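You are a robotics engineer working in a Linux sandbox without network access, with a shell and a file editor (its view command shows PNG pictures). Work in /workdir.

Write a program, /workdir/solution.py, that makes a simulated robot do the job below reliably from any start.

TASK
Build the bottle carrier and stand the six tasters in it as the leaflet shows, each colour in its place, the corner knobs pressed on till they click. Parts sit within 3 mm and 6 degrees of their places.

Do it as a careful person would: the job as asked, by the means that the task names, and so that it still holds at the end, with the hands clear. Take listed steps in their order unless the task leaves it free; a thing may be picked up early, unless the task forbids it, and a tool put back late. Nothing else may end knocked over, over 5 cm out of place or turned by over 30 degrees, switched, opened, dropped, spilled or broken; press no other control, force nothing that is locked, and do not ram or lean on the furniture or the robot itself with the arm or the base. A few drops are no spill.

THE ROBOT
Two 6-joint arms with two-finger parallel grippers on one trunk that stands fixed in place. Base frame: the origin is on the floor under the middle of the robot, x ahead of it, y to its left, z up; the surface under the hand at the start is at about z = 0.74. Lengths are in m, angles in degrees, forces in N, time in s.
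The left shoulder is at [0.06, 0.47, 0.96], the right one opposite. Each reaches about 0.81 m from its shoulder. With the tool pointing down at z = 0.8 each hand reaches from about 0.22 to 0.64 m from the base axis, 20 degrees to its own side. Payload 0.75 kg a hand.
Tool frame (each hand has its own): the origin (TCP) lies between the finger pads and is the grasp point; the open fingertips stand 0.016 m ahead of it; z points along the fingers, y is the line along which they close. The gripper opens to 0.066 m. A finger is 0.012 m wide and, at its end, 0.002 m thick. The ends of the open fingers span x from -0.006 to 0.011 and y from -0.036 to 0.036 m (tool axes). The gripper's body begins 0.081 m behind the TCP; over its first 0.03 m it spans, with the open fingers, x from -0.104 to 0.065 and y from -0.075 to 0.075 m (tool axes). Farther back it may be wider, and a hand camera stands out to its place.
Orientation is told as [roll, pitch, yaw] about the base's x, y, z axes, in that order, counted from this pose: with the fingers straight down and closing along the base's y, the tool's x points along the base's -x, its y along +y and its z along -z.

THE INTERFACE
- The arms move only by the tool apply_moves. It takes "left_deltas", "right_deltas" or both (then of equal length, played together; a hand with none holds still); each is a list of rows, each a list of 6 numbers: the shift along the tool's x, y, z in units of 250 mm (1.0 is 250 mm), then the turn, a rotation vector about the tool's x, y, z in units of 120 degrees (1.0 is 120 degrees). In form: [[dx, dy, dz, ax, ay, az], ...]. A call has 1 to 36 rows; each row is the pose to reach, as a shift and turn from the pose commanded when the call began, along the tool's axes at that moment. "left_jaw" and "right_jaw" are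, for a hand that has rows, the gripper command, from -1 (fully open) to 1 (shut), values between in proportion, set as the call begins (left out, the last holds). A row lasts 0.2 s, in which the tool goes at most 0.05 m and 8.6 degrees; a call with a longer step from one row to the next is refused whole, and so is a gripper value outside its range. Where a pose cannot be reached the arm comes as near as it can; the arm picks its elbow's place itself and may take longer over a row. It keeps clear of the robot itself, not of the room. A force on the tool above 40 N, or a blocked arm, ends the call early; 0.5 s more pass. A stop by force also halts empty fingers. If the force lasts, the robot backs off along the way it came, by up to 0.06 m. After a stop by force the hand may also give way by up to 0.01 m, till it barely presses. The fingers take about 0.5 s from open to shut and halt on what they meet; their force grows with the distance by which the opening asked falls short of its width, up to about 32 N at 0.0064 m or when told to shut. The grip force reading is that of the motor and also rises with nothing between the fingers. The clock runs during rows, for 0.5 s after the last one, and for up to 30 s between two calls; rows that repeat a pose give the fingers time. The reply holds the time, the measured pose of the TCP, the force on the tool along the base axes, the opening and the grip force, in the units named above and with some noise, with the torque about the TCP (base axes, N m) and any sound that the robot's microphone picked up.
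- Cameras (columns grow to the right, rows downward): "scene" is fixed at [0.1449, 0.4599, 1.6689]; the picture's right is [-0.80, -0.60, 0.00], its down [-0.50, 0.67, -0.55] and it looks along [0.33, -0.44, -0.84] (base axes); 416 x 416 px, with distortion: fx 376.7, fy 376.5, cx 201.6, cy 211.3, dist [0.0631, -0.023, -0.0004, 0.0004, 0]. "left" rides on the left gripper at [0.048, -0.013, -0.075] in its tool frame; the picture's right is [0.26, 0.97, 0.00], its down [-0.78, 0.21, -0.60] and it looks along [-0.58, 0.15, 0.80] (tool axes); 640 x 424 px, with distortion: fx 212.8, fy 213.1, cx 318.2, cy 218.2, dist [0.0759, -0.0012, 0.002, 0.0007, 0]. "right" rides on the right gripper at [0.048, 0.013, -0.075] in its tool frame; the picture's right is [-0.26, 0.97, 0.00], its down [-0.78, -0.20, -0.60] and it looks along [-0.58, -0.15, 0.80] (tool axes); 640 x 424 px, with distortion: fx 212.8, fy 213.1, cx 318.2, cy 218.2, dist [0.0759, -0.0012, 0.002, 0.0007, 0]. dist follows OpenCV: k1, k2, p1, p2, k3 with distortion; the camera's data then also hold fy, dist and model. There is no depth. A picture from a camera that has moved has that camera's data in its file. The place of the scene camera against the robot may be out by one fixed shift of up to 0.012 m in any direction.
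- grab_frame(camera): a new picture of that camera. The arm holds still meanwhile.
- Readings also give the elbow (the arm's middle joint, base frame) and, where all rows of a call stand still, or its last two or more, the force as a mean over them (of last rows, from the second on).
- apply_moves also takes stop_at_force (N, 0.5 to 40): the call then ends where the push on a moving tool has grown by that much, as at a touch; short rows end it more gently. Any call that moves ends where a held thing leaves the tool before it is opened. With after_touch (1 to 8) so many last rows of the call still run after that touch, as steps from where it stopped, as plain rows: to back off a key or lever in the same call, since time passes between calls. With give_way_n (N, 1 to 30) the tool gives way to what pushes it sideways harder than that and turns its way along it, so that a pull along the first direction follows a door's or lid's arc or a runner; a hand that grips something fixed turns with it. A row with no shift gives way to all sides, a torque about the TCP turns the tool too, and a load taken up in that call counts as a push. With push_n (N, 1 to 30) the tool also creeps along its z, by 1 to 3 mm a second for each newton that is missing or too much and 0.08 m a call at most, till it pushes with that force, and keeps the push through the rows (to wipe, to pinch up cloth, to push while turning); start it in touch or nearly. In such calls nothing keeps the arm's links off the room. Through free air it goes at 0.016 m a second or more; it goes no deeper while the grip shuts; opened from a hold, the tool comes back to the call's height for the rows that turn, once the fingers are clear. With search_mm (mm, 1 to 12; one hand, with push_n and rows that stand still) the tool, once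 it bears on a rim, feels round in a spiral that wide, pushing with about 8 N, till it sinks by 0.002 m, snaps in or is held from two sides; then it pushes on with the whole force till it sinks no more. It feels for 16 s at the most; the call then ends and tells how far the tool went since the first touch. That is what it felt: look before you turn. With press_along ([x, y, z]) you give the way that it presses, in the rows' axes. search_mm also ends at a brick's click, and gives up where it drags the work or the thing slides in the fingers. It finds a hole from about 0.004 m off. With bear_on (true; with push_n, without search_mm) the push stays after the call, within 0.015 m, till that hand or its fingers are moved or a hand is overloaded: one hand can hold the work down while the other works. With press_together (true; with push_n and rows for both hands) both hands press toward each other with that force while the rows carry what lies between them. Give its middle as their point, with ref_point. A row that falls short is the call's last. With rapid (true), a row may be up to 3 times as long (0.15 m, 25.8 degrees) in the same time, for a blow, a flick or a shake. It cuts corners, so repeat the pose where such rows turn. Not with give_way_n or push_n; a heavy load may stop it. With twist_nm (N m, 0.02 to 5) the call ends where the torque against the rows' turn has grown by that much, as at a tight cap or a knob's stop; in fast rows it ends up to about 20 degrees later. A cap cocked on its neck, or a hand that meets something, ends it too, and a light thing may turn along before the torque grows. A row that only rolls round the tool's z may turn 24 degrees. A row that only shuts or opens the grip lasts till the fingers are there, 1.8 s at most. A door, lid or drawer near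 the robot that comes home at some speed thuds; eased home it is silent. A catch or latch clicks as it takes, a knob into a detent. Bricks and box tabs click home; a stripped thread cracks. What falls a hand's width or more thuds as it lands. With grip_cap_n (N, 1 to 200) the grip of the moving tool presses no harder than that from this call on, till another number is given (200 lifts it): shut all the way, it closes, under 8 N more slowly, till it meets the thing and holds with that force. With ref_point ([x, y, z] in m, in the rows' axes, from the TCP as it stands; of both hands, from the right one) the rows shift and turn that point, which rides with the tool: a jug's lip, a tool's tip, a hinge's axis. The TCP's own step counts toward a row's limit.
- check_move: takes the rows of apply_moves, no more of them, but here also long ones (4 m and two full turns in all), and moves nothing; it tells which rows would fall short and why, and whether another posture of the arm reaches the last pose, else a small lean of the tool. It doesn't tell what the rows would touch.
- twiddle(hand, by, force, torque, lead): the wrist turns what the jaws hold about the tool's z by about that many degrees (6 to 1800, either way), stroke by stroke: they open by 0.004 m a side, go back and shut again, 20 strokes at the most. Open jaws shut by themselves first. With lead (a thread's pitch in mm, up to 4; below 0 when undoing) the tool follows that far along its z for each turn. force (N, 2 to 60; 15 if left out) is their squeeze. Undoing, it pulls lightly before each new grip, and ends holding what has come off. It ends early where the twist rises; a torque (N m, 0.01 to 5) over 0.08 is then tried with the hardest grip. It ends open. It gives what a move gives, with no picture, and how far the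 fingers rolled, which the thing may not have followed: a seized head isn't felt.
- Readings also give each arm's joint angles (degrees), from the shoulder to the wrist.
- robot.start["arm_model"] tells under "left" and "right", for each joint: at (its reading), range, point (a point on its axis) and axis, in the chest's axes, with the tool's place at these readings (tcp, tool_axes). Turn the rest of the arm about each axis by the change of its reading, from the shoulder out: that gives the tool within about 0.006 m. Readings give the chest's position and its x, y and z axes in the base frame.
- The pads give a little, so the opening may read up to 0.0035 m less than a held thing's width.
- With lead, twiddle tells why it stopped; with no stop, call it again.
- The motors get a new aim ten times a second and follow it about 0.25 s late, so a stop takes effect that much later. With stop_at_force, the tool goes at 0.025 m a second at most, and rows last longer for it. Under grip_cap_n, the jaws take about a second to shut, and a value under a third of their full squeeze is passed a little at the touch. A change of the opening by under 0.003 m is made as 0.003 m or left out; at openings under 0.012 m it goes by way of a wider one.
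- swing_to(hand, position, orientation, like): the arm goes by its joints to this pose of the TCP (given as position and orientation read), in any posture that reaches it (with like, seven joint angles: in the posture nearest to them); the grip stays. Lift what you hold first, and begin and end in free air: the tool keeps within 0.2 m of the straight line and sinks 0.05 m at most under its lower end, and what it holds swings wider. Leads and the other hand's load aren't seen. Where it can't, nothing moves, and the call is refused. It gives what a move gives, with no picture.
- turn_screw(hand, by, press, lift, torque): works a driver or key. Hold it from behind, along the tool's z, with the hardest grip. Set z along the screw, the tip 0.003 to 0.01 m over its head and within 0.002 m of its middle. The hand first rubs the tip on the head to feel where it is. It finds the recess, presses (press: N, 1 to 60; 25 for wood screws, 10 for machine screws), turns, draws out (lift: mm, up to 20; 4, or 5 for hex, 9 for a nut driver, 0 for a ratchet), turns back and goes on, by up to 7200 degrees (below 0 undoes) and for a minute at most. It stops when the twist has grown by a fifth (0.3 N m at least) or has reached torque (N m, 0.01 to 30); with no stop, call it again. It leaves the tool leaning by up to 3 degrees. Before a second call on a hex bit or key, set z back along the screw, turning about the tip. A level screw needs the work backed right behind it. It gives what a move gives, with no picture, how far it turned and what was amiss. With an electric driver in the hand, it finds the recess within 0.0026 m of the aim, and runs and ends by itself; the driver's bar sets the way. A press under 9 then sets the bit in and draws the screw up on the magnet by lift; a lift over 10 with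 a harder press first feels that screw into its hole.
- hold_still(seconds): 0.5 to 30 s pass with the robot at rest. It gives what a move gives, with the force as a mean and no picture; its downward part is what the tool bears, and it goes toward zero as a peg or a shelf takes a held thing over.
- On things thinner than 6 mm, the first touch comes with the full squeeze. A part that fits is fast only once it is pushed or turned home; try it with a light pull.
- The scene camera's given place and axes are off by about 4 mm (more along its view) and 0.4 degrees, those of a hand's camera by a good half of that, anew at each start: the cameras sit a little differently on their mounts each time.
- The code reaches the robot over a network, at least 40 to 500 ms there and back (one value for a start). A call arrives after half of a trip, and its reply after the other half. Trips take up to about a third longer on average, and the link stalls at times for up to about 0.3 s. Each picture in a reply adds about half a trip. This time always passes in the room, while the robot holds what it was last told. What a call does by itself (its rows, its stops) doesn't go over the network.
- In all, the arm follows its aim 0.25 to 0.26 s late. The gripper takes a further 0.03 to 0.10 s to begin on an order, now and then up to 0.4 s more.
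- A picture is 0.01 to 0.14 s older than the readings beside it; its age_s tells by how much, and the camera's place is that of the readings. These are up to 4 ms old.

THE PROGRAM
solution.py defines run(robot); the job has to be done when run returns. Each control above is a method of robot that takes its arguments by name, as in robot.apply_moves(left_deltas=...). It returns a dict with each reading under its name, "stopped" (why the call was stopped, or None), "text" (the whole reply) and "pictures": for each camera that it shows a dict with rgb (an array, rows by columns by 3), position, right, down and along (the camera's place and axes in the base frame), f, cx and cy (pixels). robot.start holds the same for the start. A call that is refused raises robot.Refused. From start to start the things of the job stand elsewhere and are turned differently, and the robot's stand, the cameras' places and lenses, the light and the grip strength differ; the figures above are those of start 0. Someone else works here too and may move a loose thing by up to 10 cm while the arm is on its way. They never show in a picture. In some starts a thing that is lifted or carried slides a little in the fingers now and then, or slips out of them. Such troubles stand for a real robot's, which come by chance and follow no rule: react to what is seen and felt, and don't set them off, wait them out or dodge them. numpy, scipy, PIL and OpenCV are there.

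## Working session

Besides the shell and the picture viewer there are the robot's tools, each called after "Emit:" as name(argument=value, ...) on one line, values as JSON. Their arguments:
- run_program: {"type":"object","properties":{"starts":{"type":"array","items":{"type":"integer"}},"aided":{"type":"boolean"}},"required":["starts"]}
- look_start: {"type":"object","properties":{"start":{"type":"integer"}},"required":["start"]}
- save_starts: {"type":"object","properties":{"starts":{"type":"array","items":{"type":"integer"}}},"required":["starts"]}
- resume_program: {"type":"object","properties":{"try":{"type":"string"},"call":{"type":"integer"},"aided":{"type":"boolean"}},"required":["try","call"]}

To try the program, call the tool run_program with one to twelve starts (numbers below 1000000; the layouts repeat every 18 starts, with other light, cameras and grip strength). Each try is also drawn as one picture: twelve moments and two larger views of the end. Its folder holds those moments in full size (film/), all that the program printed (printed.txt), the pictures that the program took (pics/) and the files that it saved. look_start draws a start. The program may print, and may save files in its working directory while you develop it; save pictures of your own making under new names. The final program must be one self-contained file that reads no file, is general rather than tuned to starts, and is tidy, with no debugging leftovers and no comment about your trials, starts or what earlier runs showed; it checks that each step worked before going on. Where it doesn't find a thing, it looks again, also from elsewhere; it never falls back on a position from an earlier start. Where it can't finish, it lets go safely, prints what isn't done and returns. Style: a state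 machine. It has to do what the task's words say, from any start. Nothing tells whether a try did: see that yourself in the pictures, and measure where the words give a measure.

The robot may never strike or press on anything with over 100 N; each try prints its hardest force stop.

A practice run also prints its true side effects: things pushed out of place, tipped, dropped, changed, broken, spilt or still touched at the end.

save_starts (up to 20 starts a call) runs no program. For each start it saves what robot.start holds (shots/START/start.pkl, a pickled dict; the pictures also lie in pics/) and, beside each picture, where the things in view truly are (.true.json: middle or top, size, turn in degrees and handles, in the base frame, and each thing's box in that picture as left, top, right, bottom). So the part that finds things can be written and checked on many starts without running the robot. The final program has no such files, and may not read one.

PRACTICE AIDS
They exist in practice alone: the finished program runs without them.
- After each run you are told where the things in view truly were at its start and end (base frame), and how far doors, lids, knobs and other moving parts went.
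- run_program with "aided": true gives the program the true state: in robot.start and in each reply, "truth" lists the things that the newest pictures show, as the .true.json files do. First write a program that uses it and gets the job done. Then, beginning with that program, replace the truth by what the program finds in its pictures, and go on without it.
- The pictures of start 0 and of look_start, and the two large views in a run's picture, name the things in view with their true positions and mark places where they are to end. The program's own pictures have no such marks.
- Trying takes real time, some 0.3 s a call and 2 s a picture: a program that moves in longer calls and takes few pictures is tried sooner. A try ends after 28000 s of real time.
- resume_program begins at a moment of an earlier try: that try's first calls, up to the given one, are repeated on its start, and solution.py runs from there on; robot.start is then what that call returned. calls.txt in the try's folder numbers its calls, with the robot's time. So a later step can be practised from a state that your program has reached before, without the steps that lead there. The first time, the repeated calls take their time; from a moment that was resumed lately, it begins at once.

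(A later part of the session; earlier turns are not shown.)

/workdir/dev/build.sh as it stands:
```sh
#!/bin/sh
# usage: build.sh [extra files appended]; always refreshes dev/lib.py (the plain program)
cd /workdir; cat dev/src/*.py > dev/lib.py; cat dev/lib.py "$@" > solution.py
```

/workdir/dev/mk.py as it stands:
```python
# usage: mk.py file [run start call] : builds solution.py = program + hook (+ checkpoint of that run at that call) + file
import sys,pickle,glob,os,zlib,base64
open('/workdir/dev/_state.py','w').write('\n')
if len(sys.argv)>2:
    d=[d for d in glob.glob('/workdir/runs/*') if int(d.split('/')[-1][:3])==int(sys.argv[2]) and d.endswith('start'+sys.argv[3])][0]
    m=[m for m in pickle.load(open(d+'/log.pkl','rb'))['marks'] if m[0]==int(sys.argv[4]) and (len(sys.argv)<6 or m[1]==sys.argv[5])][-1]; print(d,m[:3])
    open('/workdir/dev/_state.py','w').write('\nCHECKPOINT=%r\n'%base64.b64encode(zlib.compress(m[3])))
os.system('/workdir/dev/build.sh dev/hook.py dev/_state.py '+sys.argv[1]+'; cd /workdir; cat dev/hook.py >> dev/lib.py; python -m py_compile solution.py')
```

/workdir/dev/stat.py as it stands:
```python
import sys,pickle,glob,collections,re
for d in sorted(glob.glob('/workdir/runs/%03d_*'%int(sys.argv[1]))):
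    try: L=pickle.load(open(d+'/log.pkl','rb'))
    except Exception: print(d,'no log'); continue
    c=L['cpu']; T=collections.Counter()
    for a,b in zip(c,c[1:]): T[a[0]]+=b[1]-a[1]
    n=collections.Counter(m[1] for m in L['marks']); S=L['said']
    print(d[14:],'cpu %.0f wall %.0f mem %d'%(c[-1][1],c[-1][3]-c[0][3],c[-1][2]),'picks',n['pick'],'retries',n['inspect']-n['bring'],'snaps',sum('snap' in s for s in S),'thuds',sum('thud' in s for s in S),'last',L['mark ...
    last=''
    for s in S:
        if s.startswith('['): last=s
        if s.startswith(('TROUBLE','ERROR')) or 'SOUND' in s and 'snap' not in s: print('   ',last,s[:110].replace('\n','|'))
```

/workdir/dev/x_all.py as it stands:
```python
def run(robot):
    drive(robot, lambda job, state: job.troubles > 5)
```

```bash
cd /workdir; python dev/mk.py dev/x_all.py; wc -l solution.py; cat dev/src/70_planning.py
```

```text
2244 solution.py


# ---------------------------------------------------------------- what is where, and how to handle it

Grip = namedtuple("Grip", "hold width cost")
Hold = namedtuple("Hold", "cost tool")
Leg = namedtuple("Leg", "cost thing arm grip start end place")
Fitting = namedtuple("Fitting", "rim lift tolerance proud drop")
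Place = namedtuple("Place", "step name x y z yaw")
DRAG_OPENING = 0.044
ELBOW_ROOM = Lathe([(100, -100, 0), (100, 100, 0)])
# What goes where on the base's floor (mm and degrees), by the steps of the leaflet.
PLACES = ([Place(2, "end board", x, 0, 30, 90) for x in (-80.7, 80.7)]
          + [Place(step, "slat", 0, y, z, 0) for step, z in ((3, 15), (4, 45)) for y in (54.2, -54.2)]
          + [Place(5, "long divider", 0, 0, 22, 0)]
          + [Place(6, "short divider", x, 0, 22, 90) for x in (-26.25, 26.25)]
          + [Place(7, "knob", x, y, 68.5, 0) for x in (-83.5, 83.5) for y in (57, -57)]
          + [Place(step, f"{colour} bottle", side * x, side * 26.25, 48, 0) for step, side in ((8, 1), (9, -1))
             for x, colour in ((-52.5, "red"), (0, "yellow"), (52.5, "green"))])


def seat_of(place):
    return shift(place.x * MM, place.y * MM, FLOOR + place.z * MM) @ turn(Z, place.yaw * DEG)


class Thing:
    """Something on the table; seat is its pose on its bearer, the rack or the base, if it has one.

    A board's slot is the seat that it first had in the rack.
    """

    def __init__(self, name, pose, bearer=None):
        self.name, self.shape = name, SHAPES[name]
        self.bearer, self.seat, self.slot, self.place = bearer, pose, pose, None

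    @property
    def pose(self):
        return self.bearer.pose @ self.seat if self.bearer else self.seat

    def put(self, pose, bearer=None, place=None):
        self.bearer, self.seat, self.place = bearer, inverse(bearer.pose) @ pose if bearer else pose, place


def fitting_of(shape):
    """At what height a thing meets its place, from how far above that it is aimed and how well,
    how far it stays above its seat unless it is pressed, and from how far above its seat it may be let go."""
    if shape is KNOB:
        return Fitting(POST_TOP + PEG.half[Z], 6 * MM, spread((0.5, 0.5, 99), (2, 2, 99)), 2 * MM, 4.5 * MM)
    if shape is BOTTLE:
        return Fitting(POST_TOP, 15 * MM, spread((1, 1, 99), (2, 2, 99)), 0, 5 * MM)
    return Fitting(POST_TOP, 14 * MM, spread((0.45, 0.5, 99), (1.5, 1, 0.5 * MM / shape.half[X] / DEG)), 0, 2.5 * MM)


def grip_at(x, z, tilt, width, cost):
    """The pads at this point of a thing, closing along its y; x, z and width in mm, tilt in degrees."""
    return Grip(shift(x * MM, 0, z * MM) @ turn(Y, tilt * DEG) @ DOWN @ inverse(PAD), width * MM, cost)


def grips_of(shape):
    if shape is KNOB:
        return [grip_at(0, 1.5, tilt, 28, 0) for tilt in range(-120, 121, 8)]
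    if shape is BOTTLE:
        return ([grip_at(0, 41.5, tilt, 26.6, 0) for tilt in range(-56, 57, 8)]
                + [grip_at(0, 4, side * tilt, 44, 0) for tilt in range(48, 130, 9) for side in (-1, 1)])
    # Long boards are held off their middle, so that the camera sees one end, clear of any slot and above the rack's blocks.
    nearest, depth = {SLAT: (22, 13.5), LONG_DIVIDER: (37, 13.5)}.get(shape, (1, 13.5))
    return [grip_at(-nearest - more, shape.half[Z] / MM - depth, tilt, 2 * shape.half[Y] / MM,
                    (tilt / 12) ** 2 + (more / 20) ** 2) for more in (0, 10, 18) for tilt in (0, -6, 6, -12, 12, -20, 20)]


def levelled(pose):
    """A round thing's pose, turned about its axis so that its y is level."""
    axis = pose[:3, 2]
    return frame(position=pose[:3, 3]) @ turn(Z, np.arctan2(axis[Y], axis[X])) @ turn(Y, np.arccos(min(axis[Z], 1)))


def stances(shape, pose, leaning):
    """Poses in which the thing may be taken to be when it is gripped, and what each costs.

    With leaning, a board may be pushed over a little in the rack, and a knob may be let go aslant to drop flat.
    """
    if shape in BOARDS:
        leans = span(12 * DEG * leaning, 2 * DEG)
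        poses = pose @ shift(z=-shape.half[Z]) @ turn(X, leans) @ shift(z=shape.half[Z])
        return np.vstack([poses, poses @ turn(Z, np.pi)]), np.tile((leans / (3 * DEG)) ** 2, 2)
    if upright(pose):
        leans = np.repeat(span(30 * DEG * leaning, 30 * DEG), 24)
        yaws = np.arange(len(leans)) * 15 * DEG
        rise = shape.half[X] * np.abs(np.sin(leans)) + shape.half[Z] * (np.cos(leans) - 1)
        return frame(position=pose[:3, 3]) @ shift(z=rise) @ turn(Z, yaws) @ turn(Y, leans), 3.0 * (leans != 0)
    angles = span(20 * DEG, 10 * DEG)
    return levelled(pose) @ turn(Z, np.r_[angles, angles + np.pi]), np.tile((angles / (10 * DEG)) ** 2, 2)


def opening_for(grip):
    return grip.width + 13 * MM


class Scene:
    """The things on the table, and the room they leave to the hands."""

    def __init__(self):
        self.base, self.rack, self.tray = self.things = [Thing(name, None) for name in ("base", "rack", "tray")]
        self.things += [Thing(name, seat, self.rack) for name, seat in RACKED]
        self.outline, self.failed = None, []

    def others(self, *but):
        return [(thing.shape, thing.pose) for thing in self.things if thing not in but]

    def set_free(self, thing, pose):
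        """The thing stands by itself near the pose, at the height at which it touches what is under it."""
        height = hover(thing.shape, pose, [(slab.shape, slab.pose) for slab in self.things[:3]])
        thing.put(shift(z=-height) @ pose if abs(height) < 8 * MM else pose)

    def load_of(self, bearer):
        return [thing for thing in self.things if thing.bearer is bearer]

    def laden(self, bearer):
        """The bearer with all that is on it, as one shape."""
        return Group([(bearer.shape, np.eye(4))] + [(thing.shape, thing.seat) for thing in self.load_of(bearer)])

    @property
    def loose(self):
        """The parts that are not in their places."""
        return [thing for thing in self.things[3:] if not thing.place]

    @property
    def vacant(self):
        return [place for place in PLACES if all(thing.place != place for thing in self.things)]

    def lacking(self, shape):
        """How many parts of this shape aren't known to be anywhere."""
        return sum(SHAPES[place.name] is shape for place in PLACES) - sum(thing.shape is shape for thing in self.things)

    @staticmethod
    def clearance(points, solids, most=0.03):
        flat = points.reshape(-1, 3)
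        nearest = np.full(len(flat), most)
        low = np.flatnonzero(flat[:, Z] < OVERHEAD)
        for shape, pose in solids:
            near = low[np.linalg.norm(flat[low] - pose[:3, 3], axis=1) < shape.radius + most]
            nearest[near] = np.minimum(nearest[near], shape.clearance(carry(inverse(pose), flat[near])))
        return nearest.reshape(points.shape[:-1])

    def room(self, points, solids, farthest):
        """How far the points keep from the solids, the table, the robot, the leaflet and the things beyond the rack."""
        height = points[..., Z] - TABLE
        leaflet = max(0.63, farthest + 0.015) + 0.55 * height - points[..., X]
        aside = self.rack.pose[:3, X] * np.sign(self.rack.pose[Y, X])
        beyond = np.maximum(height - 0.12, RACK.half[X] + 0.015 - (points - self.rack.pose[:3, 3]) @ aside)
        robot = points[..., X] - 0.17 + np.maximum(height - 0.27, 0)
        return np.minimum.reduce([self.clearance(points, solids), height, robot, leaflet, beyond]).min(-1)

    def holds(self, arm, thing, pose, grips, place, leaning):
        """For each grip, the best way to have the thing in it at the pose, with a straight way up out of its place."""
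        fitting = fitting_of(thing.shape)
        straight = fitting.rim + fitting.lift + thing.shape.half[Z] + TABLE - pose[Z, 3] if place else 0.015
        poses, costs = stances(thing.shape, pose, leaning)
        solids, farthest = self.others(thing), carry(pose, thing.shape.skin)[:, X].max()
        holds = []
        for grip in grips:
            tools = poses @ grip.hold
            leeway = np.minimum(arm.leeway(tools), arm.leeway(shift(z=straight) @ tools))
            able = np.flatnonzero((leeway > 0) & (tools[:, Z, Z] < -np.cos((42 if place else 93) * DEG)))
            if not len(able):
                holds.append(Hold(np.inf, None))
                continue
            hand = hand_points(opening_for(grip))
            lifted = arm.raised(tools[able], np.array([[0], [0.008], [0.022], [0.04], [0.07]]))
            room = self.room(carry(lifted, hand), solids, farthest)
            room[0] = np.minimum(room[0], self.clearance(carry(lifted[0], hand), [(thing.shape, pose)]).min(-1))
            tilt, tight = np.arccos(np.minimum(-tools[able, 2, 2], 1)), room[1:].min(0)
            cost = (costs[able] + (tilt / ((22 if place else 35) * DEG)) ** 2
                    + 3 * np.maximum(1 - leeway[able] / (10 * DEG), 0) ** 2
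                    + 4 * np.maximum(1 - tight / (9 * MM), 0) ** 2)
            for tool in self.failed:
                cost += 6 * (np.abs(gap(tool, tools[able]) / spread(15, 20)).max(1) < 1)
            cost[(room[0] < 0.5 * MM) | (tight < 1.5 * MM)] = np.inf
            holds.append(Hold(cost.min(), tools[able[cost.argmin()]]))
        return holds

    def lookout(self, arm, pose, tools):
        """A tool pose from which the arm sees the side of a board, clear of the other hand at its tools; or None."""
        yaws, leans, aways = (grid.ravel() for grid in np.meshgrid(
            np.arange(0, 360, 10) * DEG, np.arange(36, 70, 6) * DEG, np.arange(0.13, 0.24, 0.02)))
        poses = shift(*pose[:2, 3], TABLE + POST_TOP) @ turn(Z, yaws) @ turn(Y, -leans) @ DOWN @ shift(z=-aways)
        leeway = arm.leeway(poses)
        cost = ((2.2 * np.cos(yaws - heading(pose))) ** 2 + ((leans - 48 * DEG) / (15 * DEG)) ** 2
                + (aways - 0.13) / 0.03 + np.maximum(1 - leeway / (15 * DEG), 0) ** 2)
        hand, other = hand_points(OPEN), [(HAND_BULK, tool) for tool in tools]
        for index in np.argsort(cost):
            points = carry(poses[index], hand)
            if leeway[index] > 3 * DEG and points[:, Z].min() > OVERHEAD - 0.01 and self.room(points, [], 0) > 0.01:
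                swept = carry(arm.tool(arm.way_to(poses[index])), hand)
                if min(shape.clearance(carry(inverse(tool), swept)).min() for shape, tool in other) > 0.035:
                    return poses[index]
        return None

    def floor(self, point, margin=0.03):
        """The height of what a thing would stand on there, or None where that isn't level all round."""
        within = (TRAY.half - np.abs(carry(inverse(self.tray.pose), point[None])[0]))[:2].min()
        if within > margin:
            return TABLE + TRAY.half[Z]
        return TABLE if within < -margin and inside(self.outline, point) > margin + 0.01 else None

    def rests(self, thing, near=None, keep_off=()):
        """Poses, well apart and near a point, in which the thing can be set down with room about it.

        A lying bottle may have to be laid down elsewhere before it can be stood up.
        """
        shape, solids = thing.shape, self.others(thing, self.tray) + list(keep_off)
        near = near or ((0.45, 0.2) if shape in BOARDS else (0.35, -0.05))
        grid = table_grid(0.015, 0.025, 0.3).reshape(-1, 3)
        room = np.minimum(self.clearance(grid, solids, 0.08), 0.65 - grid[:, X])
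        merit = np.where(room > 0.035, room - 0.15 * np.linalg.norm(grid[:, :2] - near, axis=1), -np.inf)
        spots = []
        for point in grid[np.argsort(-merit)[:np.isfinite(merit).sum()]]:
            if all(np.linalg.norm(point - spot) > 0.05 for spot in spots) and self.floor(point):
                spots.append(point)
        spots = [shift(x, y, self.floor(np.array([x, y, z]))) for x, y, z in spots[:16]]
        if shape in BOARDS:
            poses, turned = [], product(spots[:8], turn(Z, np.arange(6) * 30 * DEG) @ shift(z=shape.half[Z]))
        else:
            poses = [spot @ shift(z=shape.half[Z]) for spot in spots]
            lying = turn(Z, np.arange(8) * 45 * DEG) @ shift(z=shape.half[X]) @ turn(Y, np.pi / 2)
            turned = product(spots[:5], lying) if shape is BOTTLE and not upright(thing.pose) else ()
        for spot, stance in turned:
            points = carry(spot @ stance, shape.skin)
            feet = points[points[:, Z] < spot[Z, 3] + 0.8 * MM]
            if (self.clearance(points, solids).min() > 0.015 and points[:, X].max() < 0.63
                    and all(self.floor(foot, 0.012) == spot[Z, 3] for foot in feet)
                    and self.clearance(points + MM * UP, [(TRAY, self.tray.pose)]).min() > 0):
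                poses.append(spot @ stance)
        return poses

    def stand(self, arm, board, grip):
        """The tool's pose at which the board, in this grip, stands on the table or else in its slot; or None."""
        holds = [self.holds(arm, board, pose, [grip], None, False)[0] for pose in self.rests(board)]
        holds = [hold for hold in holds if hold.cost < 3]
        holds = holds or self.holds(arm, board, self.rack.pose @ board.slot, [grip], None, True)
        best = min(holds, key=lambda hold: hold.cost)
        return best.tool if np.isfinite(best.cost) else None

    def route(self, arms, thing, goals, rests=(), held=None):
        """The first leg of the cheapest way to one of the goals, through rests if need be; None if there is none.

        Each goal is a pose with the place that it fills, if any; held is the grip in which the first arm has the thing.
        """
        grips = [held] * bool(held) + grips_of(thing.shape)
        stops = [(pose, None) for pose in (thing.pose, *rests)] + goals
        leaning = [thing.bearer is self.rack] + [thing.shape is KNOB and not place for _, place in stops[1:]]
        holds = [[self.holds(arm, thing, pose, grips, place, lean) for arm in arms]
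                 for (pose, place), lean in zip(stops, leaning)]
        costs = np.array([[[hold.cost for hold in row] for row in rows] for rows in holds])
        if held:
            costs[0], costs[0, 0, 0], holds[0][0][0] = np.inf, 0, Hold(0, arms[0].tool())
        legs = costs[:, None] + costs[None] + [grip.cost for grip in grips] + 2.5
        if thing.shape is BOTTLE:
            lying = np.array([not upright(pose) for pose, _ in stops])
            by_cap = np.array([grip.width < 0.03 for grip in grips])
            legs += 8 * (lying[:, None] | lying)[:, :, None, None] * by_cap
        to_go = np.where(np.arange(len(stops)) > len(rests), 0, np.inf)
        for _ in range(2):
            to_go = np.minimum(to_go, (legs.min((2, 3)) + to_go).min(1))
        totals = legs[0, 1:] + to_go[1:, None, None]
        if np.isinf(totals.min(initial=np.inf)):
            return None
        end, arm, grip = np.unravel_index(totals.argmin(), totals.shape)
        start, finish = (holds[i][arm][grip].tool @ inverse(grips[grip].hold) for i in (0, end + 1))
        return Leg(totals.min(), thing, arms[arm], grips[grip], start, finish, stops[end + 1][1])

    def way_aside(self, arms, things, keep_off):
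        """A leg that takes the first of the things that can be moved away from the given solids."""
        for thing in things:
            leg = self.route(arms, thing, [(pose, None) for pose in self.rests(thing, (0.45, -0.4), keep_off)])
            if leg:
                return leg
        return None

    def goals_for(self, thing):
        """Where the thing may go in the leaflet's present step."""
        return [(self.base.pose @ seat_of(place), place) for place in self.vacant
                if place.step == self.vacant[0].step and place.name == thing.name]

    def next_leg(self, arms):
        """The easiest move toward a place of the leaflet's present step, or one that makes room for such a move."""
        wanted = [thing for thing in self.loose if self.goals_for(thing)]
        if not wanted:
            raise Trouble(f"no {self.vacant[0].name} shows")
        for staged, most in ((False, np.inf if wanted[0].shape in BOARDS else 6), (True, np.inf)):
            legs = [self.route(arms, thing, self.goals_for(thing), self.rests(thing) if staged else ())
                    for thing in wanted]
            legs = [leg for leg in legs if leg and leg.cost < most]
            if legs:
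                return min(legs, key=lambda leg: leg.cost)
        for thing in wanted:
            near = [other for other in self.loose
                    if other is not thing and other.shape not in BOARDS and distance(other.pose, thing.pose) < 0.13]
            leg = self.way_aside(arms, sorted(near, key=lambda other: distance(other.pose, thing.pose)),
                                 [(ELBOW_ROOM, frame(position=other.pose[:3, 3])) for other in wanted])
            if leg:
                return leg
        raise Trouble(f"there is no way to bring a {self.vacant[0].name} to its place")

    def base_path(self, left, right):
        """Poses along which to draw the base to where both arms can work on it, and the things in its way."""
        here = np.array([*self.base.pose[:2, 3], heading(self.base.pose)])
        goals = np.array([here, *product(np.arange(0.3, 0.56, 0.01), np.arange(-0.1, 0.3, 0.01),
                                         here[2] + span(90 * DEG, 7.5 * DEG))])
        poses = on_table(*goals.T)[:, None]
        hands = poses @ shift(*np.array([(-80.7, 0), (80.7, 0), (0, -54.2), (0, 54.2)]).T * MM, 0.136) @ DOWN
        posts = (poses @ POSTS)[..., :3, 3]
        way = np.linalg.norm((goals - here) * [1, 1, 0.15], axis=1)
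        cost = (np.maximum(np.linalg.norm(left.stretch(hands), axis=-1).max(1) - REACH + 0.012, 0) / 0.003
                + np.maximum(np.linalg.norm(posts - right.shoulder, axis=-1).max(1) - 0.6, 0) / 0.025
                + np.maximum(0.022 - inside(self.outline, posts).min(1), 0) / 0.001 + way / 0.15 + 1.5 * (way > 0))
        rim = BASE.skin[BASE.skin[:, Z] < 0.1 * MM][::2] + 5 * MM * UP
        slabs = [(RACK, self.rack.pose), (TRAY, self.tray.pose)]
        loose = [thing for thing in self.loose if not thing.bearer]
        least = min(0.004, self.clearance(carry(self.base.pose, rim), slabs).min() - MM)
        best = np.inf, self.base.pose[None], []
        for index in np.argsort(cost):
            if cost[index] > best[0]:
                break
            path = on_table(*np.linspace(here, goals[index], 13).T)
            points = carry(path, rim)
            fixed = self.clearance(points, slabs).min(-1)
            total = cost[index] + max(0.012 - fixed[-1], 0) / 0.002
            if fixed.min() > least and total < best[0]:
                rooms = [self.clearance(points + 0.01 * UP, [(thing.shape, thing.pose)]).min(-1) for thing in loose]
                blocking = [thing for thing, room in zip(loose, rooms) if room[-1] < 0.028 or room.min() < 0.004]
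                if total + 4 * len(blocking) < best[0]:
                    best = total + 4 * len(blocking), path if index else path[:1], blocking
        return best[1:]

    def drag_hold(self, arms, path):
        """The arm, and its tool's pose on the base, that are best for drawing the base along the path by a post."""
        grips = np.array([post @ turn(Z, quarter * np.pi / 2) @ grip_at(0, 58, tilt, 20, 0).hold
                          for post, quarter, tilt in product(POSTS, range(4), range(-40, 41, 10))])
        tools = path[:, None] @ grips
        tools = np.vstack([tools, shift(z=0.035) @ tools[[0, -1]]])
        room = self.room(carry(tools, hand_points(DRAG_OPENING)), self.others(self.base), 0.6).min(0)
        cost = (np.arccos(np.minimum(-grips[:, 2, 2], 1)) / (25 * DEG)) ** 2 + np.where(room < 4 * MM, np.inf, 0)
        leeway = np.array([arm.leeway(tools).min(0) for arm in arms])
        cost = np.where(leeway > 0, cost + np.maximum(1 - leeway / (12 * DEG), 0) ** 2, np.inf)
        if np.isinf(cost.min()):
            raise Trouble("no hand can take the base by a post")
        arm, grip = np.unravel_index(cost.argmin(), cost.shape)
        return arms[arm], grips[grip]
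```

Emit:
run_program(starts=[32,33,34,35,39], aided=true)

```text
start 32: the program ran to its end; ended at 2527 s after 962 calls; force stops 0; side effects: none; picture: runs/039_start32/film.png
truly, at the start (base frame, m): carrier base middle [0.45, 0.026, 0.782], turned 68.0 degrees; side slat middle [0.301, 0.32, 0.765], turned -87.0 degrees; side slat middle [0.337, 0.322, 0.765], turned -87.0 degrees; side slat middle [0.373, 0.324, 0.765], turned -87.0 degrees; side slat middle [0.409, 0.326, 0.765], turned -87.0 degrees; long divider middle [0.445, 0.328, 0.772], turned -87.0 degrees; short divider middle [0.481, 0.33, 0.772], turned -87.0 degrees; short divider middle [0.517, 0.332, 0.772], turned -87.0 degrees; end board middle [0.553, 0.334, 0.78], turned -87.0 degrees; end board middle [0.589, 0.336, 0.78], turned -87.0 degrees; berry taster bottle middle [0.29, -0.114, 0.762], turned -128.0 degrees; ginger taster bottle middle [0.292, -0.372, 0.788], turned 59.0 degrees; lime taster bottle middle [0.692, -0.28, 0.762], turned -90.0 degrees; lime taster bottle middle [0.418, -0.231, 0.798], turned 130.0 degrees; ginger taster bottle middle [0.538, -0.342, 0.798], turned -34.0 degrees; berry taster bottle middle [0.276, -0.208, 0.762], turned 93.0 degrees
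truly, at the end (base frame, m): carrier base middle [0.362, 0.041, 0.782], turned 60.0 degrees; side slat middle [0.316, 0.068, 0.769], turned -120.0 degrees; side slat middle [0.409, 0.014, 0.769], turned -120.0 degrees; side slat middle [0.409, 0.014, 0.799], turned -120.0 degrees; side slat middle [0.315, 0.068, 0.799], turned -120.0 degrees; long divider middle [0.362, 0.04, 0.776], turned -120.0 degrees; short divider middle [0.349, 0.017, 0.776], turned 150.0 degrees; short divider middle [0.375, 0.063, 0.776], turned -30.0 degrees; end board middle [0.402, 0.111, 0.784], turned -30.0 degrees; end board middle [0.322, -0.03, 0.784], turned -30.0 degrees; berry taster bottle middle [0.413, 0.072, 0.802], turned -154.0 degrees; ginger taster bottle middle [0.34, 0.053, 0.802], turned -31.0 degrees; lime taster bottle middle [0.366, 0.097, 0.802], turned -163.0 degrees; lime taster bottle middle [0.36, -0.017, 0.802], turned 127.0 degrees; ginger taster bottle middle [0.385, 0.029, 0.802], turned 176.0 degrees; berry taster bottle middle [0.315, 0.008, 0.802], turned 59.0 degrees

start 33: the program ran to its end; ended at 1925 s after 867 calls; force stops 0; side effects: none; picture: runs/039_start33/film.png
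truly, at the start (base frame, m): carrier base middle [0.503, 0.011, 0.782], turned 66.0 degrees; side slat middle [0.31, 0.246, 0.765], turned -80.0 degrees; side slat middle [0.345, 0.252, 0.765], turned -80.0 degrees; side slat middle [0.381, 0.258, 0.765], turned -80.0 degrees; side slat middle [0.416, 0.264, 0.765], turned -80.0 degrees; long divider middle [0.452, 0.27, 0.772], turned -80.0 degrees; short divider middle [0.487, 0.276, 0.772], turned -80.0 degrees; short divider middle [0.523, 0.282, 0.772], turned -80.0 degrees; end board middle [0.558, 0.288, 0.78], turned -80.0 degrees; end board middle [0.594, 0.294, 0.78], turned -80.0 degrees; berry taster bottle middle [0.342, -0.28, 0.798], turned -50.0 degrees; ginger taster bottle middle [0.619, -0.43, 0.788], turned 101.0 degrees; lime taster bottle middle [0.543, -0.315, 0.798], turned 0.0 degrees; lime taster bottle middle [0.437, -0.248, 0.798], turned -55.0 degrees; ginger taster bottle middle [0.355, -0.12, 0.762], turned 2.0 degrees; berry taster bottle middle [0.47, -0.351, 0.798], turned 21.0 degrees
truly, at the end (base frame, m): carrier base middle [0.363, 0.053, 0.782], turned -7.0 degrees; side slat middle [0.371, 0.106, 0.769], turned -7.0 degrees; side slat middle [0.357, -0.001, 0.769], turned -7.0 degrees; side slat middle [0.371, 0.107, 0.799], turned -7.0 degrees; side slat middle [0.356, -0.001, 0.799], turned -7.0 degrees; long divider middle [0.364, 0.053, 0.776], turned -7.0 degrees; short divider middle [0.39, 0.049, 0.776], turned -97.0 degrees; short divider middle [0.338, 0.056, 0.776], turned -97.0 degrees; end board middle [0.284, 0.063, 0.784], turned 83.0 degrees; end board middle [0.443, 0.043, 0.784], turned 83.0 degrees; berry taster bottle middle [0.412, 0.019, 0.802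], turned -155.0 degrees; ginger taster bottle middle [0.368, 0.08, 0.802], turned -79.0 degrees; lime taster bottle middle [0.42, 0.072, 0.802], turned 37.0 degrees; lime taster bottle middle [0.309, 0.034, 0.802], turned -55.0 degrees; ginger taster bottle middle [0.361, 0.027, 0.802], turned -140.0 degrees; berry taster bottle middle [0.316, 0.087, 0.802], turned 51.0 degrees

start 34: the program ran to its end; ended at 1771 s after 848 calls; force stops 0; side effects: none; picture: runs/039_start34/film.png
truly, at the start (base frame, m): carrier base middle [0.523, 0.001, 0.782], turned 68.0 degrees; side slat middle [0.31, 0.325, 0.765], turned -88.0 degrees; side slat middle [0.346, 0.326, 0.765], turned -88.0 degrees; side slat middle [0.382, 0.327, 0.765], turned -88.0 degrees; side slat middle [0.418, 0.328, 0.765], turned -88.0 degrees; long divider middle [0.454, 0.329, 0.772], turned -88.0 degrees; short divider middle [0.49, 0.33, 0.772], turned -88.0 degrees; short divider middle [0.526, 0.331, 0.772], turned -88.0 degrees; end board middle [0.562, 0.332, 0.78], turned -88.0 degrees; end board middle [0.598, 0.333, 0.78], turned -88.0 degrees; berry taster bottle middle [0.444, -0.198, 0.798], turned 92.0 degrees; ginger taster bottle middle [0.364, -0.384, 0.798], turned 154.0 degrees; lime taster bottle middle [0.522, -0.38, 0.798], turned -102.0 degrees; lime taster bottle middle [0.624, -0.277, 0.788], turned 60.0 degrees; ginger taster bottle middle [0.529, -0.172, 0.798], turned 161.0 degrees; berry taster bottle middle [0.463, -0.265, 0.798], turned 0.0 degrees
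truly, at the end (base frame, m): carrier base middle [0.36, 0.04, 0.782], turned 68.0 degrees; side slat middle [0.31, 0.06, 0.769], turned -112.0 degrees; side slat middle [0.41, 0.02, 0.769], turned -112.0 degrees; side slat middle [0.411, 0.019, 0.799], turned -112.0 degrees; side slat middle [0.31, 0.06, 0.799], turned -112.0 degrees; long divider middle [0.36, 0.039, 0.776], turned -112.0 degrees; short divider middle [0.37, 0.063, 0.776], turned 157.0 degrees; short divider middle [0.35, 0.014, 0.776], turned 160.0 degrees; end board middle [0.39, 0.115, 0.784], turned -22.0 degrees; end board middle [0.33, -0.035, 0.784], turned 158.0 degrees; berry taster bottle middle [0.317, 0.0, 0.802], turned 93.0 degrees; ginger taster bottle middle [0.337, 0.05, 0.802], turned -177.0 degrees; lime taster bottle middle [0.365, -0.018, 0.802], turned -102.0 degrees; lime taster bottle middle [0.354, 0.096, 0.802], turned 89.0 degrees; ginger taster bottle middle [0.384, 0.027, 0.802], turned -153.0 degrees; berry taster bottle middle [0.403, 0.075, 0.802], turned 44.0 degrees

start 35: the program ran to its end; ended at 2626 s after 1070 calls; force stops 0; side effects: none; picture: runs/039_start35/film.png
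truly, at the start (base frame, m): carrier base middle [0.49, 0.146, 0.782], turned -134.0 degrees; side slat middle [0.315, 0.374, 0.765], turned -88.0 degrees; side slat middle [0.351, 0.376, 0.765], turned -88.0 degrees; side slat middle [0.387, 0.377, 0.765], turned -88.0 degrees; side slat middle [0.423, 0.378, 0.765], turned -88.0 degrees; long divider middle [0.459, 0.38, 0.772], turned -88.0 degrees; short divider middle [0.495, 0.381, 0.772], turned -88.0 degrees; short divider middle [0.531, 0.383, 0.772], turned -88.0 degrees; end board middle [0.567, 0.384, 0.78], turned -88.0 degrees; end board middle [0.603, 0.386, 0.78], turned -88.0 degrees; berry taster bottle middle [0.535, -0.257, 0.798], turned -56.0 degrees; ginger taster bottle middle [0.461, -0.327, 0.798], turned -25.0 degrees; lime taster bottle middle [0.301, -0.335, 0.788], turned 91.0 degrees; lime taster bottle middle [0.578, -0.108, 0.798], turned -80.0 degrees; ginger taster bottle middle [0.625, -0.287, 0.788], turned -156.0 degrees; berry taster bottle middle [0.258, -0.211, 0.762], turned -88.0 degrees
truly, at the end (base frame, m): carrier base middle [0.356, 0.062, 0.782], turned -119.0 degrees; side slat middle [0.403, 0.036, 0.769], turned -119.0 degrees; side slat middle [0.309, 0.088, 0.769], turned -119.0 degrees; side slat middle [0.403, 0.036, 0.799], turned -119.0 degrees; side slat middle [0.308, 0.088, 0.799], turned -119.0 degrees; long divider middle [0.355, 0.061, 0.776], turned -119.0 degrees; short divider middle [0.343, 0.038, 0.776], turned -29.0 degrees; short divider middle [0.368, 0.084, 0.776], turned -29.0 degrees; end board middle [0.395, 0.132, 0.784], turned -29.0 degrees; end board middle [0.317, -0.009, 0.784], turned -29.0 degrees; berry taster bottle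 middle [0.405, 0.096, 0.802], turned 169.0 degrees; ginger taster bottle middle [0.378, 0.05, 0.802], turned 4.0 degrees; lime taster bottle middle [0.355, 0.003, 0.802], turned 91.0 degrees; lime taster bottle middle [0.359, 0.119, 0.802], turned -20.0 degrees; ginger taster bottle middle [0.333, 0.075, 0.802], turned -125.0 degrees; berry taster bottle middle [0.307, 0.028, 0.802], turned 90.0 degrees
pick: the knob isn't where it was

start 39: the program ran to its end; ended at 2489 s after 1029 calls; force stops 0; side effects: none; picture: runs/039_start39/film.png
truly, at the start (base frame, m): carrier base middle [0.478, 0.111, 0.782], turned 82.0 degrees; side slat middle [0.297, 0.428, 0.765], turned -90.0 degrees; side slat middle [0.333, 0.428, 0.765], turned -90.0 degrees; side slat middle [0.369, 0.428, 0.765], turned -90.0 degrees; side slat middle [0.405, 0.428, 0.765], turned -90.0 degrees; long divider middle [0.441, 0.428, 0.772], turned -90.0 degrees; short divider middle [0.477, 0.428, 0.772], turned -90.0 degrees; short divider middle [0.513, 0.428, 0.772], turned -90.0 degrees; end board middle [0.549, 0.428, 0.78], turned -90.0 degrees; end board middle [0.585, 0.428, 0.78], turned -90.0 degrees; berry taster bottle middle [0.623, -0.148, 0.788], turned 156.0 degrees; ginger taster bottle middle [0.308, -0.072, 0.788], turned -98.0 degrees; lime taster bottle middle [0.417, -0.075, 0.798], turned -34.0 degrees; lime taster bottle middle [0.557, 0.03, 0.762], turned -180.0 degrees; ginger taster bottle middle [0.543, -0.243, 0.798], turned 0.0 degrees; berry taster bottle middle [0.465, -0.239, 0.798], turned 103.0 degrees
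truly, at the end (base frame, m): carrier base middle [0.343, 0.076, 0.782], turned 83.0 degrees; side slat middle [0.289, 0.082, 0.769], turned -97.0 degrees; side slat middle [0.397, 0.069, 0.799], turned -97.0 degrees; side slat middle [0.288, 0.082, 0.799], turned -97.0 degrees; long divider middle [0.343, 0.074, 0.776], turned -97.0 degrees; short divider middle [0.346, 0.101, 0.776], turned 173.0 degrees; short divider middle [0.34, 0.048, 0.776], turned 176.0 degrees; end board middle [0.352, 0.156, 0.784], turned -7.0 degrees; end board middle [0.333, -0.005, 0.784], turned -7.0 degrees; berry taster bottle middle [0.377, 0.123, 0.802], turned -159.0 degrees; ginger taster bottle middle [0.371, 0.071, 0.802], turned 7.0 degrees; lime taster bottle middle [0.364, 0.02, 0.802], turned -33.0 degrees; lime taster bottle middle [0.324, 0.13, 0.802], turned 78.0 degrees; ginger taster bottle middle [0.317, 0.081, 0.802], turned 30.0 degrees; berry taster bottle middle [0.311, 0.026, 0.802], turned 103.0 degrees; corner knob middle [0.409, 0.152, 0.823], turned -145.0 degrees
pick: something is in the left hand's way
pick: the green bottle isn't where it was
```

```bash
cd /workdir; ls runs/039_start32 runs/039_start32/film; for s in 32 33 34 35 39; do echo $s snaps $(grep -c 'snap' runs/039_start$s/said.txt) troubles: $(grep -E 'TROUBLE|ERROR' runs/039_start$s/said.txt | tr '\n' ';'); done; cd dev; python stat.py 39 2>&1 | tail -20; tail -5 ../runs/039_start32/calls.txt
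```

```text
runs/039_start32:
calls.txt
film
film.png
log.pkl
pics
printed.txt
said.txt
solution.py

runs/039_start32/film:
00_0s.png
01_57s.png
02_117s.png
03_242s.png
04_384s.png
05_594s.png
06_914s.png
07_1134s.png
08_1399s.png
09_1721s.png
10_2148s.png
11_2527s.png
32 snaps 4 troubles:
33 snaps 4 troubles:
34 snaps 4 troubles:
35 snaps 4 troubles: TROUBLE pick the knob isn't where it was;
39 snaps 4 troubles: TROUBLE pick something is in the left hand's way;TROUBLE pick the green bottle isn't where it was;
039_start32 cpu 309 wall 1343 mem 653 picks 25 retries 1 snaps 4 thuds 0 last finish 
039_start33 cpu 193 wall 1022 mem 672 picks 21 retries 0 snaps 4 thuds 0 last finish 
039_start34 cpu 198 wall 968 mem 648 picks 19 retries 0 snaps 4 thuds 0 last finish 
039_start35 cpu 307 wall 1361 mem 651 picks 25 retries 1 snaps 4 thuds 0 last finish 
    [592 pick knob r pic219] TROUBLE pick the knob isn't where it was
039_start39 cpu 294 wall 1301 mem 640 picks 24 retries 1 snaps 4 thuds 0 last finish 
    [64 pick green bottle l pic29] TROUBLE pick something is in the left hand's way
    [926 pick green bottle l pic295] TROUBLE pick the green bottle isn't where it was
958 2511.5 s apply_moves
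959 2511.9 s grab_frame
960 2517.2 s apply_moves
961 2517.6 s grab_frame
962 2526.9 s apply_moves
```

View /workdir/runs/039_start39/film.png

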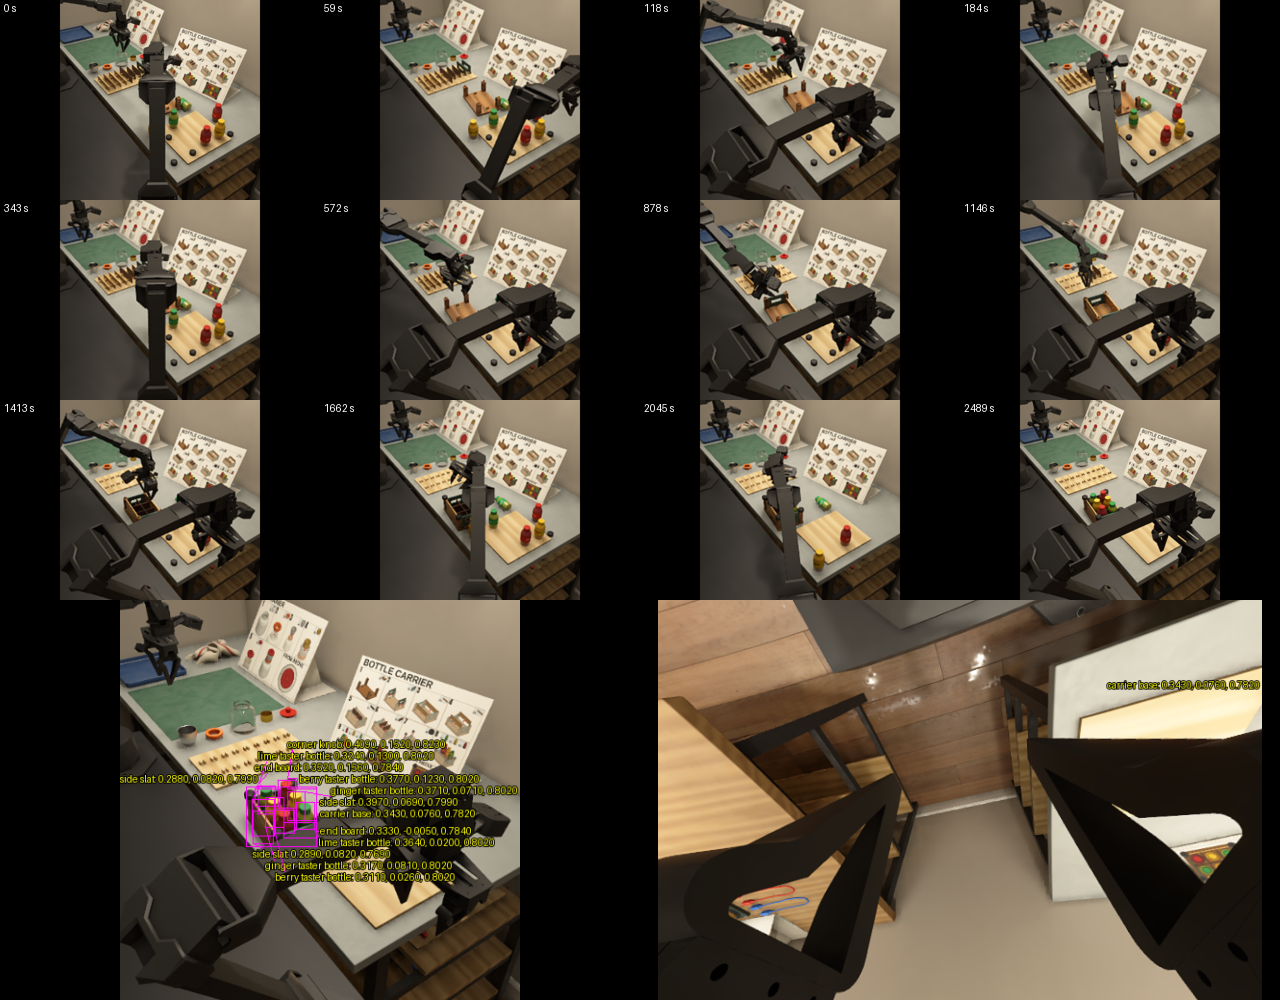

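```bash
cd /workdir/dev; python - <<'E'
import pickle
L=pickle.load(open('../runs/039_start39/log.pkl','rb'))
T=L['truth'][-1]; T=T['things'] if isinstance(T,dict) else T
for t in T[:3]: print(t)
print([t['name'] for t in T])
E
grep -n -B3 -A8 'TROUBLE' ../runs/039_start39/said.txt | cut -c1-170; cat util.py | head -80
```

```text
{'name': 'carrier base', 'centre': [0.343, 0.076, 0.782], 'size': [0.186, 0.133, 0.084], 'yaw': 83.0, 'tilt': 0, 'foot_top_z': [0.74, 0.824]}
{'name': 'side slat', 'centre': [0.396, 0.069, 0.769], 'size': [0.151, 0.006, 0.03], 'yaw': -97.0, 'tilt': 0, 'foot_top_z': [0.754, 0.784]}
{'name': 'side slat', 'centre': [0.289, 0.082, 0.769], 'size': [0.151, 0.006, 0.03], 'yaw': -97.0, 'tilt': 0, 'foot_top_z': [0.754, 0.784]}
['carrier base', 'side slat', 'side slat', 'side slat', 'side slat', 'long divider', 'short divider', 'short divider', 'end board', 'end board', 'berry taster bottle', 'ginger taster bottle', 'lime taster bottle', 'lime taster bottle', 'ginger taster bottle', 'berry taster bottle']
8-  find_again pic29 0.68 262 [-1.3 -1.  -0.5 -1.   0.4  0. ]
9-  find_again pic30 0.78 228 [-0.3  0.6 -1.1  1.9 -0.5 -0. ]
10-  find_again pic30 0.71 485 [ 0.   0.1 -0.6 -0.3  0.   0. ]
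11:TROUBLE pick something is in the left hand's way
12-[73 recover green bottle l pic31]
13-[81 survey green bottle l pic31]
14-[116 calibrate green bottle l pic48]
15-[143 take_stock green bottle l pic60]
16-[143 choose green bottle l pic60]
17-[143 place_base green bottle l pic60]
18-[180 place_base green bottle l pic73]
19-[180 choose green bottle l pic73]
--
363-[926 choose yellow bottle r pic295]
364-[926 pick green bottle l pic295]
365-  find_again pic295 0.53 170 [-0.   3.  -5.9 -2.5  0.3 -0. ]
366:TROUBLE pick the green bottle isn't where it was
367-[932 recover green bottle l pic297]
368-[940 survey green bottle l pic297]
369-[975 take_stock green bottle l pic314]
370-[980 choose green bottle l pic316]
371-[980 pick green bottle l pic316]
372-  find_again pic316 0.91 165 [ 0.   0.3  1.5 -0.1 -0.7  0. ]
373-  find_again pic317 0.77 239 [-0.2 -0.1  0.7  0.7 -0.2 -0. ]
374-  find_again pic317 0.83 403 [ 0.   0.  -0.4 -0.4  0.   0. ]
import sys,pickle,glob,json,time; sys.path.insert(0,'/workdir/dev')
from lib import *; from plot import *
np.set_printoptions(precision=2,suppress=True,linewidth=200)
U=np.array([1e3]*3+[57.296]*3)
class Fake:
    def __init__(s,r): s.start=r
    def grab_frame(s,camera): return {'pictures':{camera:s.pic}}
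def arms(st=0):
    f=Fake(pickle.load(open(f'/workdir/shots/{st}/start.pkl','rb'))); return {h:Arm(f,h) for h in('left','right')}
def shot(arm,r,pic):
    arm.note(r); arm.robot.pic=pic; return arm.picture()
def view(s,items=(),z=1,flip=True,gam=.8,mask=False,others=(),crop=None):
    im=np.ascontiguousarray(s.rgb[...,::-1]); im=(255*(im/255.)**gam).astype(np.uint8)
    if mask: im[~s.free]=im[~s.free]//2+np.array([0,0,90],np.uint8)
    im=cv2.resize(im,None,fx=z,fy=z,interpolation=cv2.INTER_CUBIC); P=[]
    for k,(shape,pose) in enumerate(items):
        px=s.contour(shape,pose,[o for o in others if o[1] is not pose])[1]; P.append(px)
        for p in px: cv2.circle(im,tuple(np.round(((p+.5)*z-.5)*16).astype(int)),12,[(255,0,0),(255,0,255),(0,160,0),(255,200,0)][k%4],-1,cv2.LINE_AA,4)
    if crop is not None:
        P=np.vstack(P); c=(P.min(0)+P.max(0))/2*z if len(P) else (320*z,212*z); im=cv2.getRectSubPix(im,crop,tuple(map(float,c)))
    return np.ascontiguousarray(im[::-1,::-1]) if flip else im
def save(ims,n=2): cv2.imwrite('/workdir/v/a.png',grid(ims,n))
CAL0={'left':np.r_[np.radians([-0.64,0.17,-0.11,2.21,0.64,-2.31]),np.array([-.76,-1.06,-.45,-1.17,-1.05,-3.96])/1e3,0,0,0],'right':np.r_[np.radians([.29,.11,-.25,-.68,-1.47,.84]),np.array([-5.2,-.3,-1.4,0,.4,2.1])/1e3,0,0,0]}
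def classes(s):
    im=np.zeros(s.rgb.shape,np.uint8)+40
    for n,c in dict(table=(200,200,200),dark=(255,0,0),base=(0,110,220),red=(0,0,255),yellow=(0,255,255),green=(0,200,0)).items(): im[s.colours[n]]=c
    im[~s.free]=0
    return np.ascontiguousarray(im[::-1,::-1])
def rundir(n,st=None):
    ds=sorted(glob.glob('/workdir/runs/*'))
    if n in(None,'-'): n=int(ds[-1].split('/')[-1][:3])
    return [d for d in ds if int(d.split('/')[-1][:3])==int(n) and (st is None or d.endswith(f'start{st}'))][0]
class Run:
    def __init__(s,n=None,st=None,final=True):
        s.d=rundir(n,st); s.log=pickle.load(open(s.d+'/log.pkl','rb')); s.arms=arms(0); s.final=final
        s.files=[f for f in sorted(glob.glob(s.d+'/pics/*.png'),key=lambda f:int(f.split('/')[-1].split('_')[0])) if '/000_' not in f and 'scene' not in f][-len(s.log['shots']):]
        for h,e in s.log.get('errors',{}).items(): s.arms[h].errors=e
        for h in s.arms: s.arms[h].highlights=[np.percentile(cv2.imread(f),90) for f in [f for f in s.files if h in f][:9]] or [205]
    def __len__(s): return len(s.log['shots'])
    def __getitem__(s,i):
        h,q,w,e,t=s.log['shots'][i]; f=s.files[i]; p=json.load(open(f[:-3]+'json')); p['rgb']=np.ascontiguousarray(cv2.imread(f)[...,::-1]); a=s.arms[h]
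        if not s.final: a=copy(a); a.errors=e
        a.opening=w; sh=Shot(a,p,q); sh.number=i; return sh
    def of(s,h): return [s[i] for i in range(len(s)) if s.log['shots'][i][0]==h]
def truth(st):
    o={}
    for f in glob.glob(f'/workdir/shots/{st%18}/pics/*.true.json'):
        for t in json.load(open(f))['things']: o[(t['name'],tuple(t['centre']))]=t
    return list(o.values())
def raw(f,arm):
    p=json.load(open(f[:-3]+'json')); p['rgb']=np.ascontiguousarray(cv2.imread(f)[...,::-1])
    R=Rotation.from_matrix(np.transpose([p['right'],p['down'],p['along']])).as_matrix()
    return Shot(arm,p,arm.backward(frame(R,p['position'])@inverse(arm.seat)))
SURV={st:(15 if st==5 else 16 if st<10 else 17) for st in range(18)}
def world(st):
    W=pickle.load(open(f'/workdir/dev/w{st}.pkl','rb')); A=arms(0)
    for h in A: A[h].errors=W['errors'][h]
    S=Scene(); S.outline=W['outline']; S.base.put(W['base']); S.rack.put(W['rack']); S.tray.put(W['tray'])
    S.things+=[Thing(c+' bottle',p) for c,p in W['bottles']]+[Thing('knob',p) for p in W['knobs']]
    return S,A['left'],A['right']
def topview(S,extra=(),k=900):
    im=np.full((int(.6*k),int(1.05*k),3),255,np.uint8); f=lambda p:np.c_[(.56-p[:,1])*k,(.8-p[:,0])*k].astype(np.int32)
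    cv2.polylines(im,[f(S.outline)],True,(150,150,150))
    C=dict(red=(0,0,255),yellow=(0,200,255),green=(0,170,0),knob=(0,0,0),base=(0,100,200))
    for t in S.things: cv2.polylines(im,[cv2.convexHull(f(carry(t.pose,t.shape.skin)))],True,C.get(t.name.split()[0],(160,120,60)))
    for sh,p in extra: cv2.polylines(im,[cv2.convexHull(f(carry(p,sh.skin)))],True,(255,0,255))
    return im
def job_at(R,call=None,state=None):
    m=[m for m in R.log['marks'] if (call is None or m[0]==call) and (state is None or m[1]==state)][-1]
    return unpack(m[3])[0]
```

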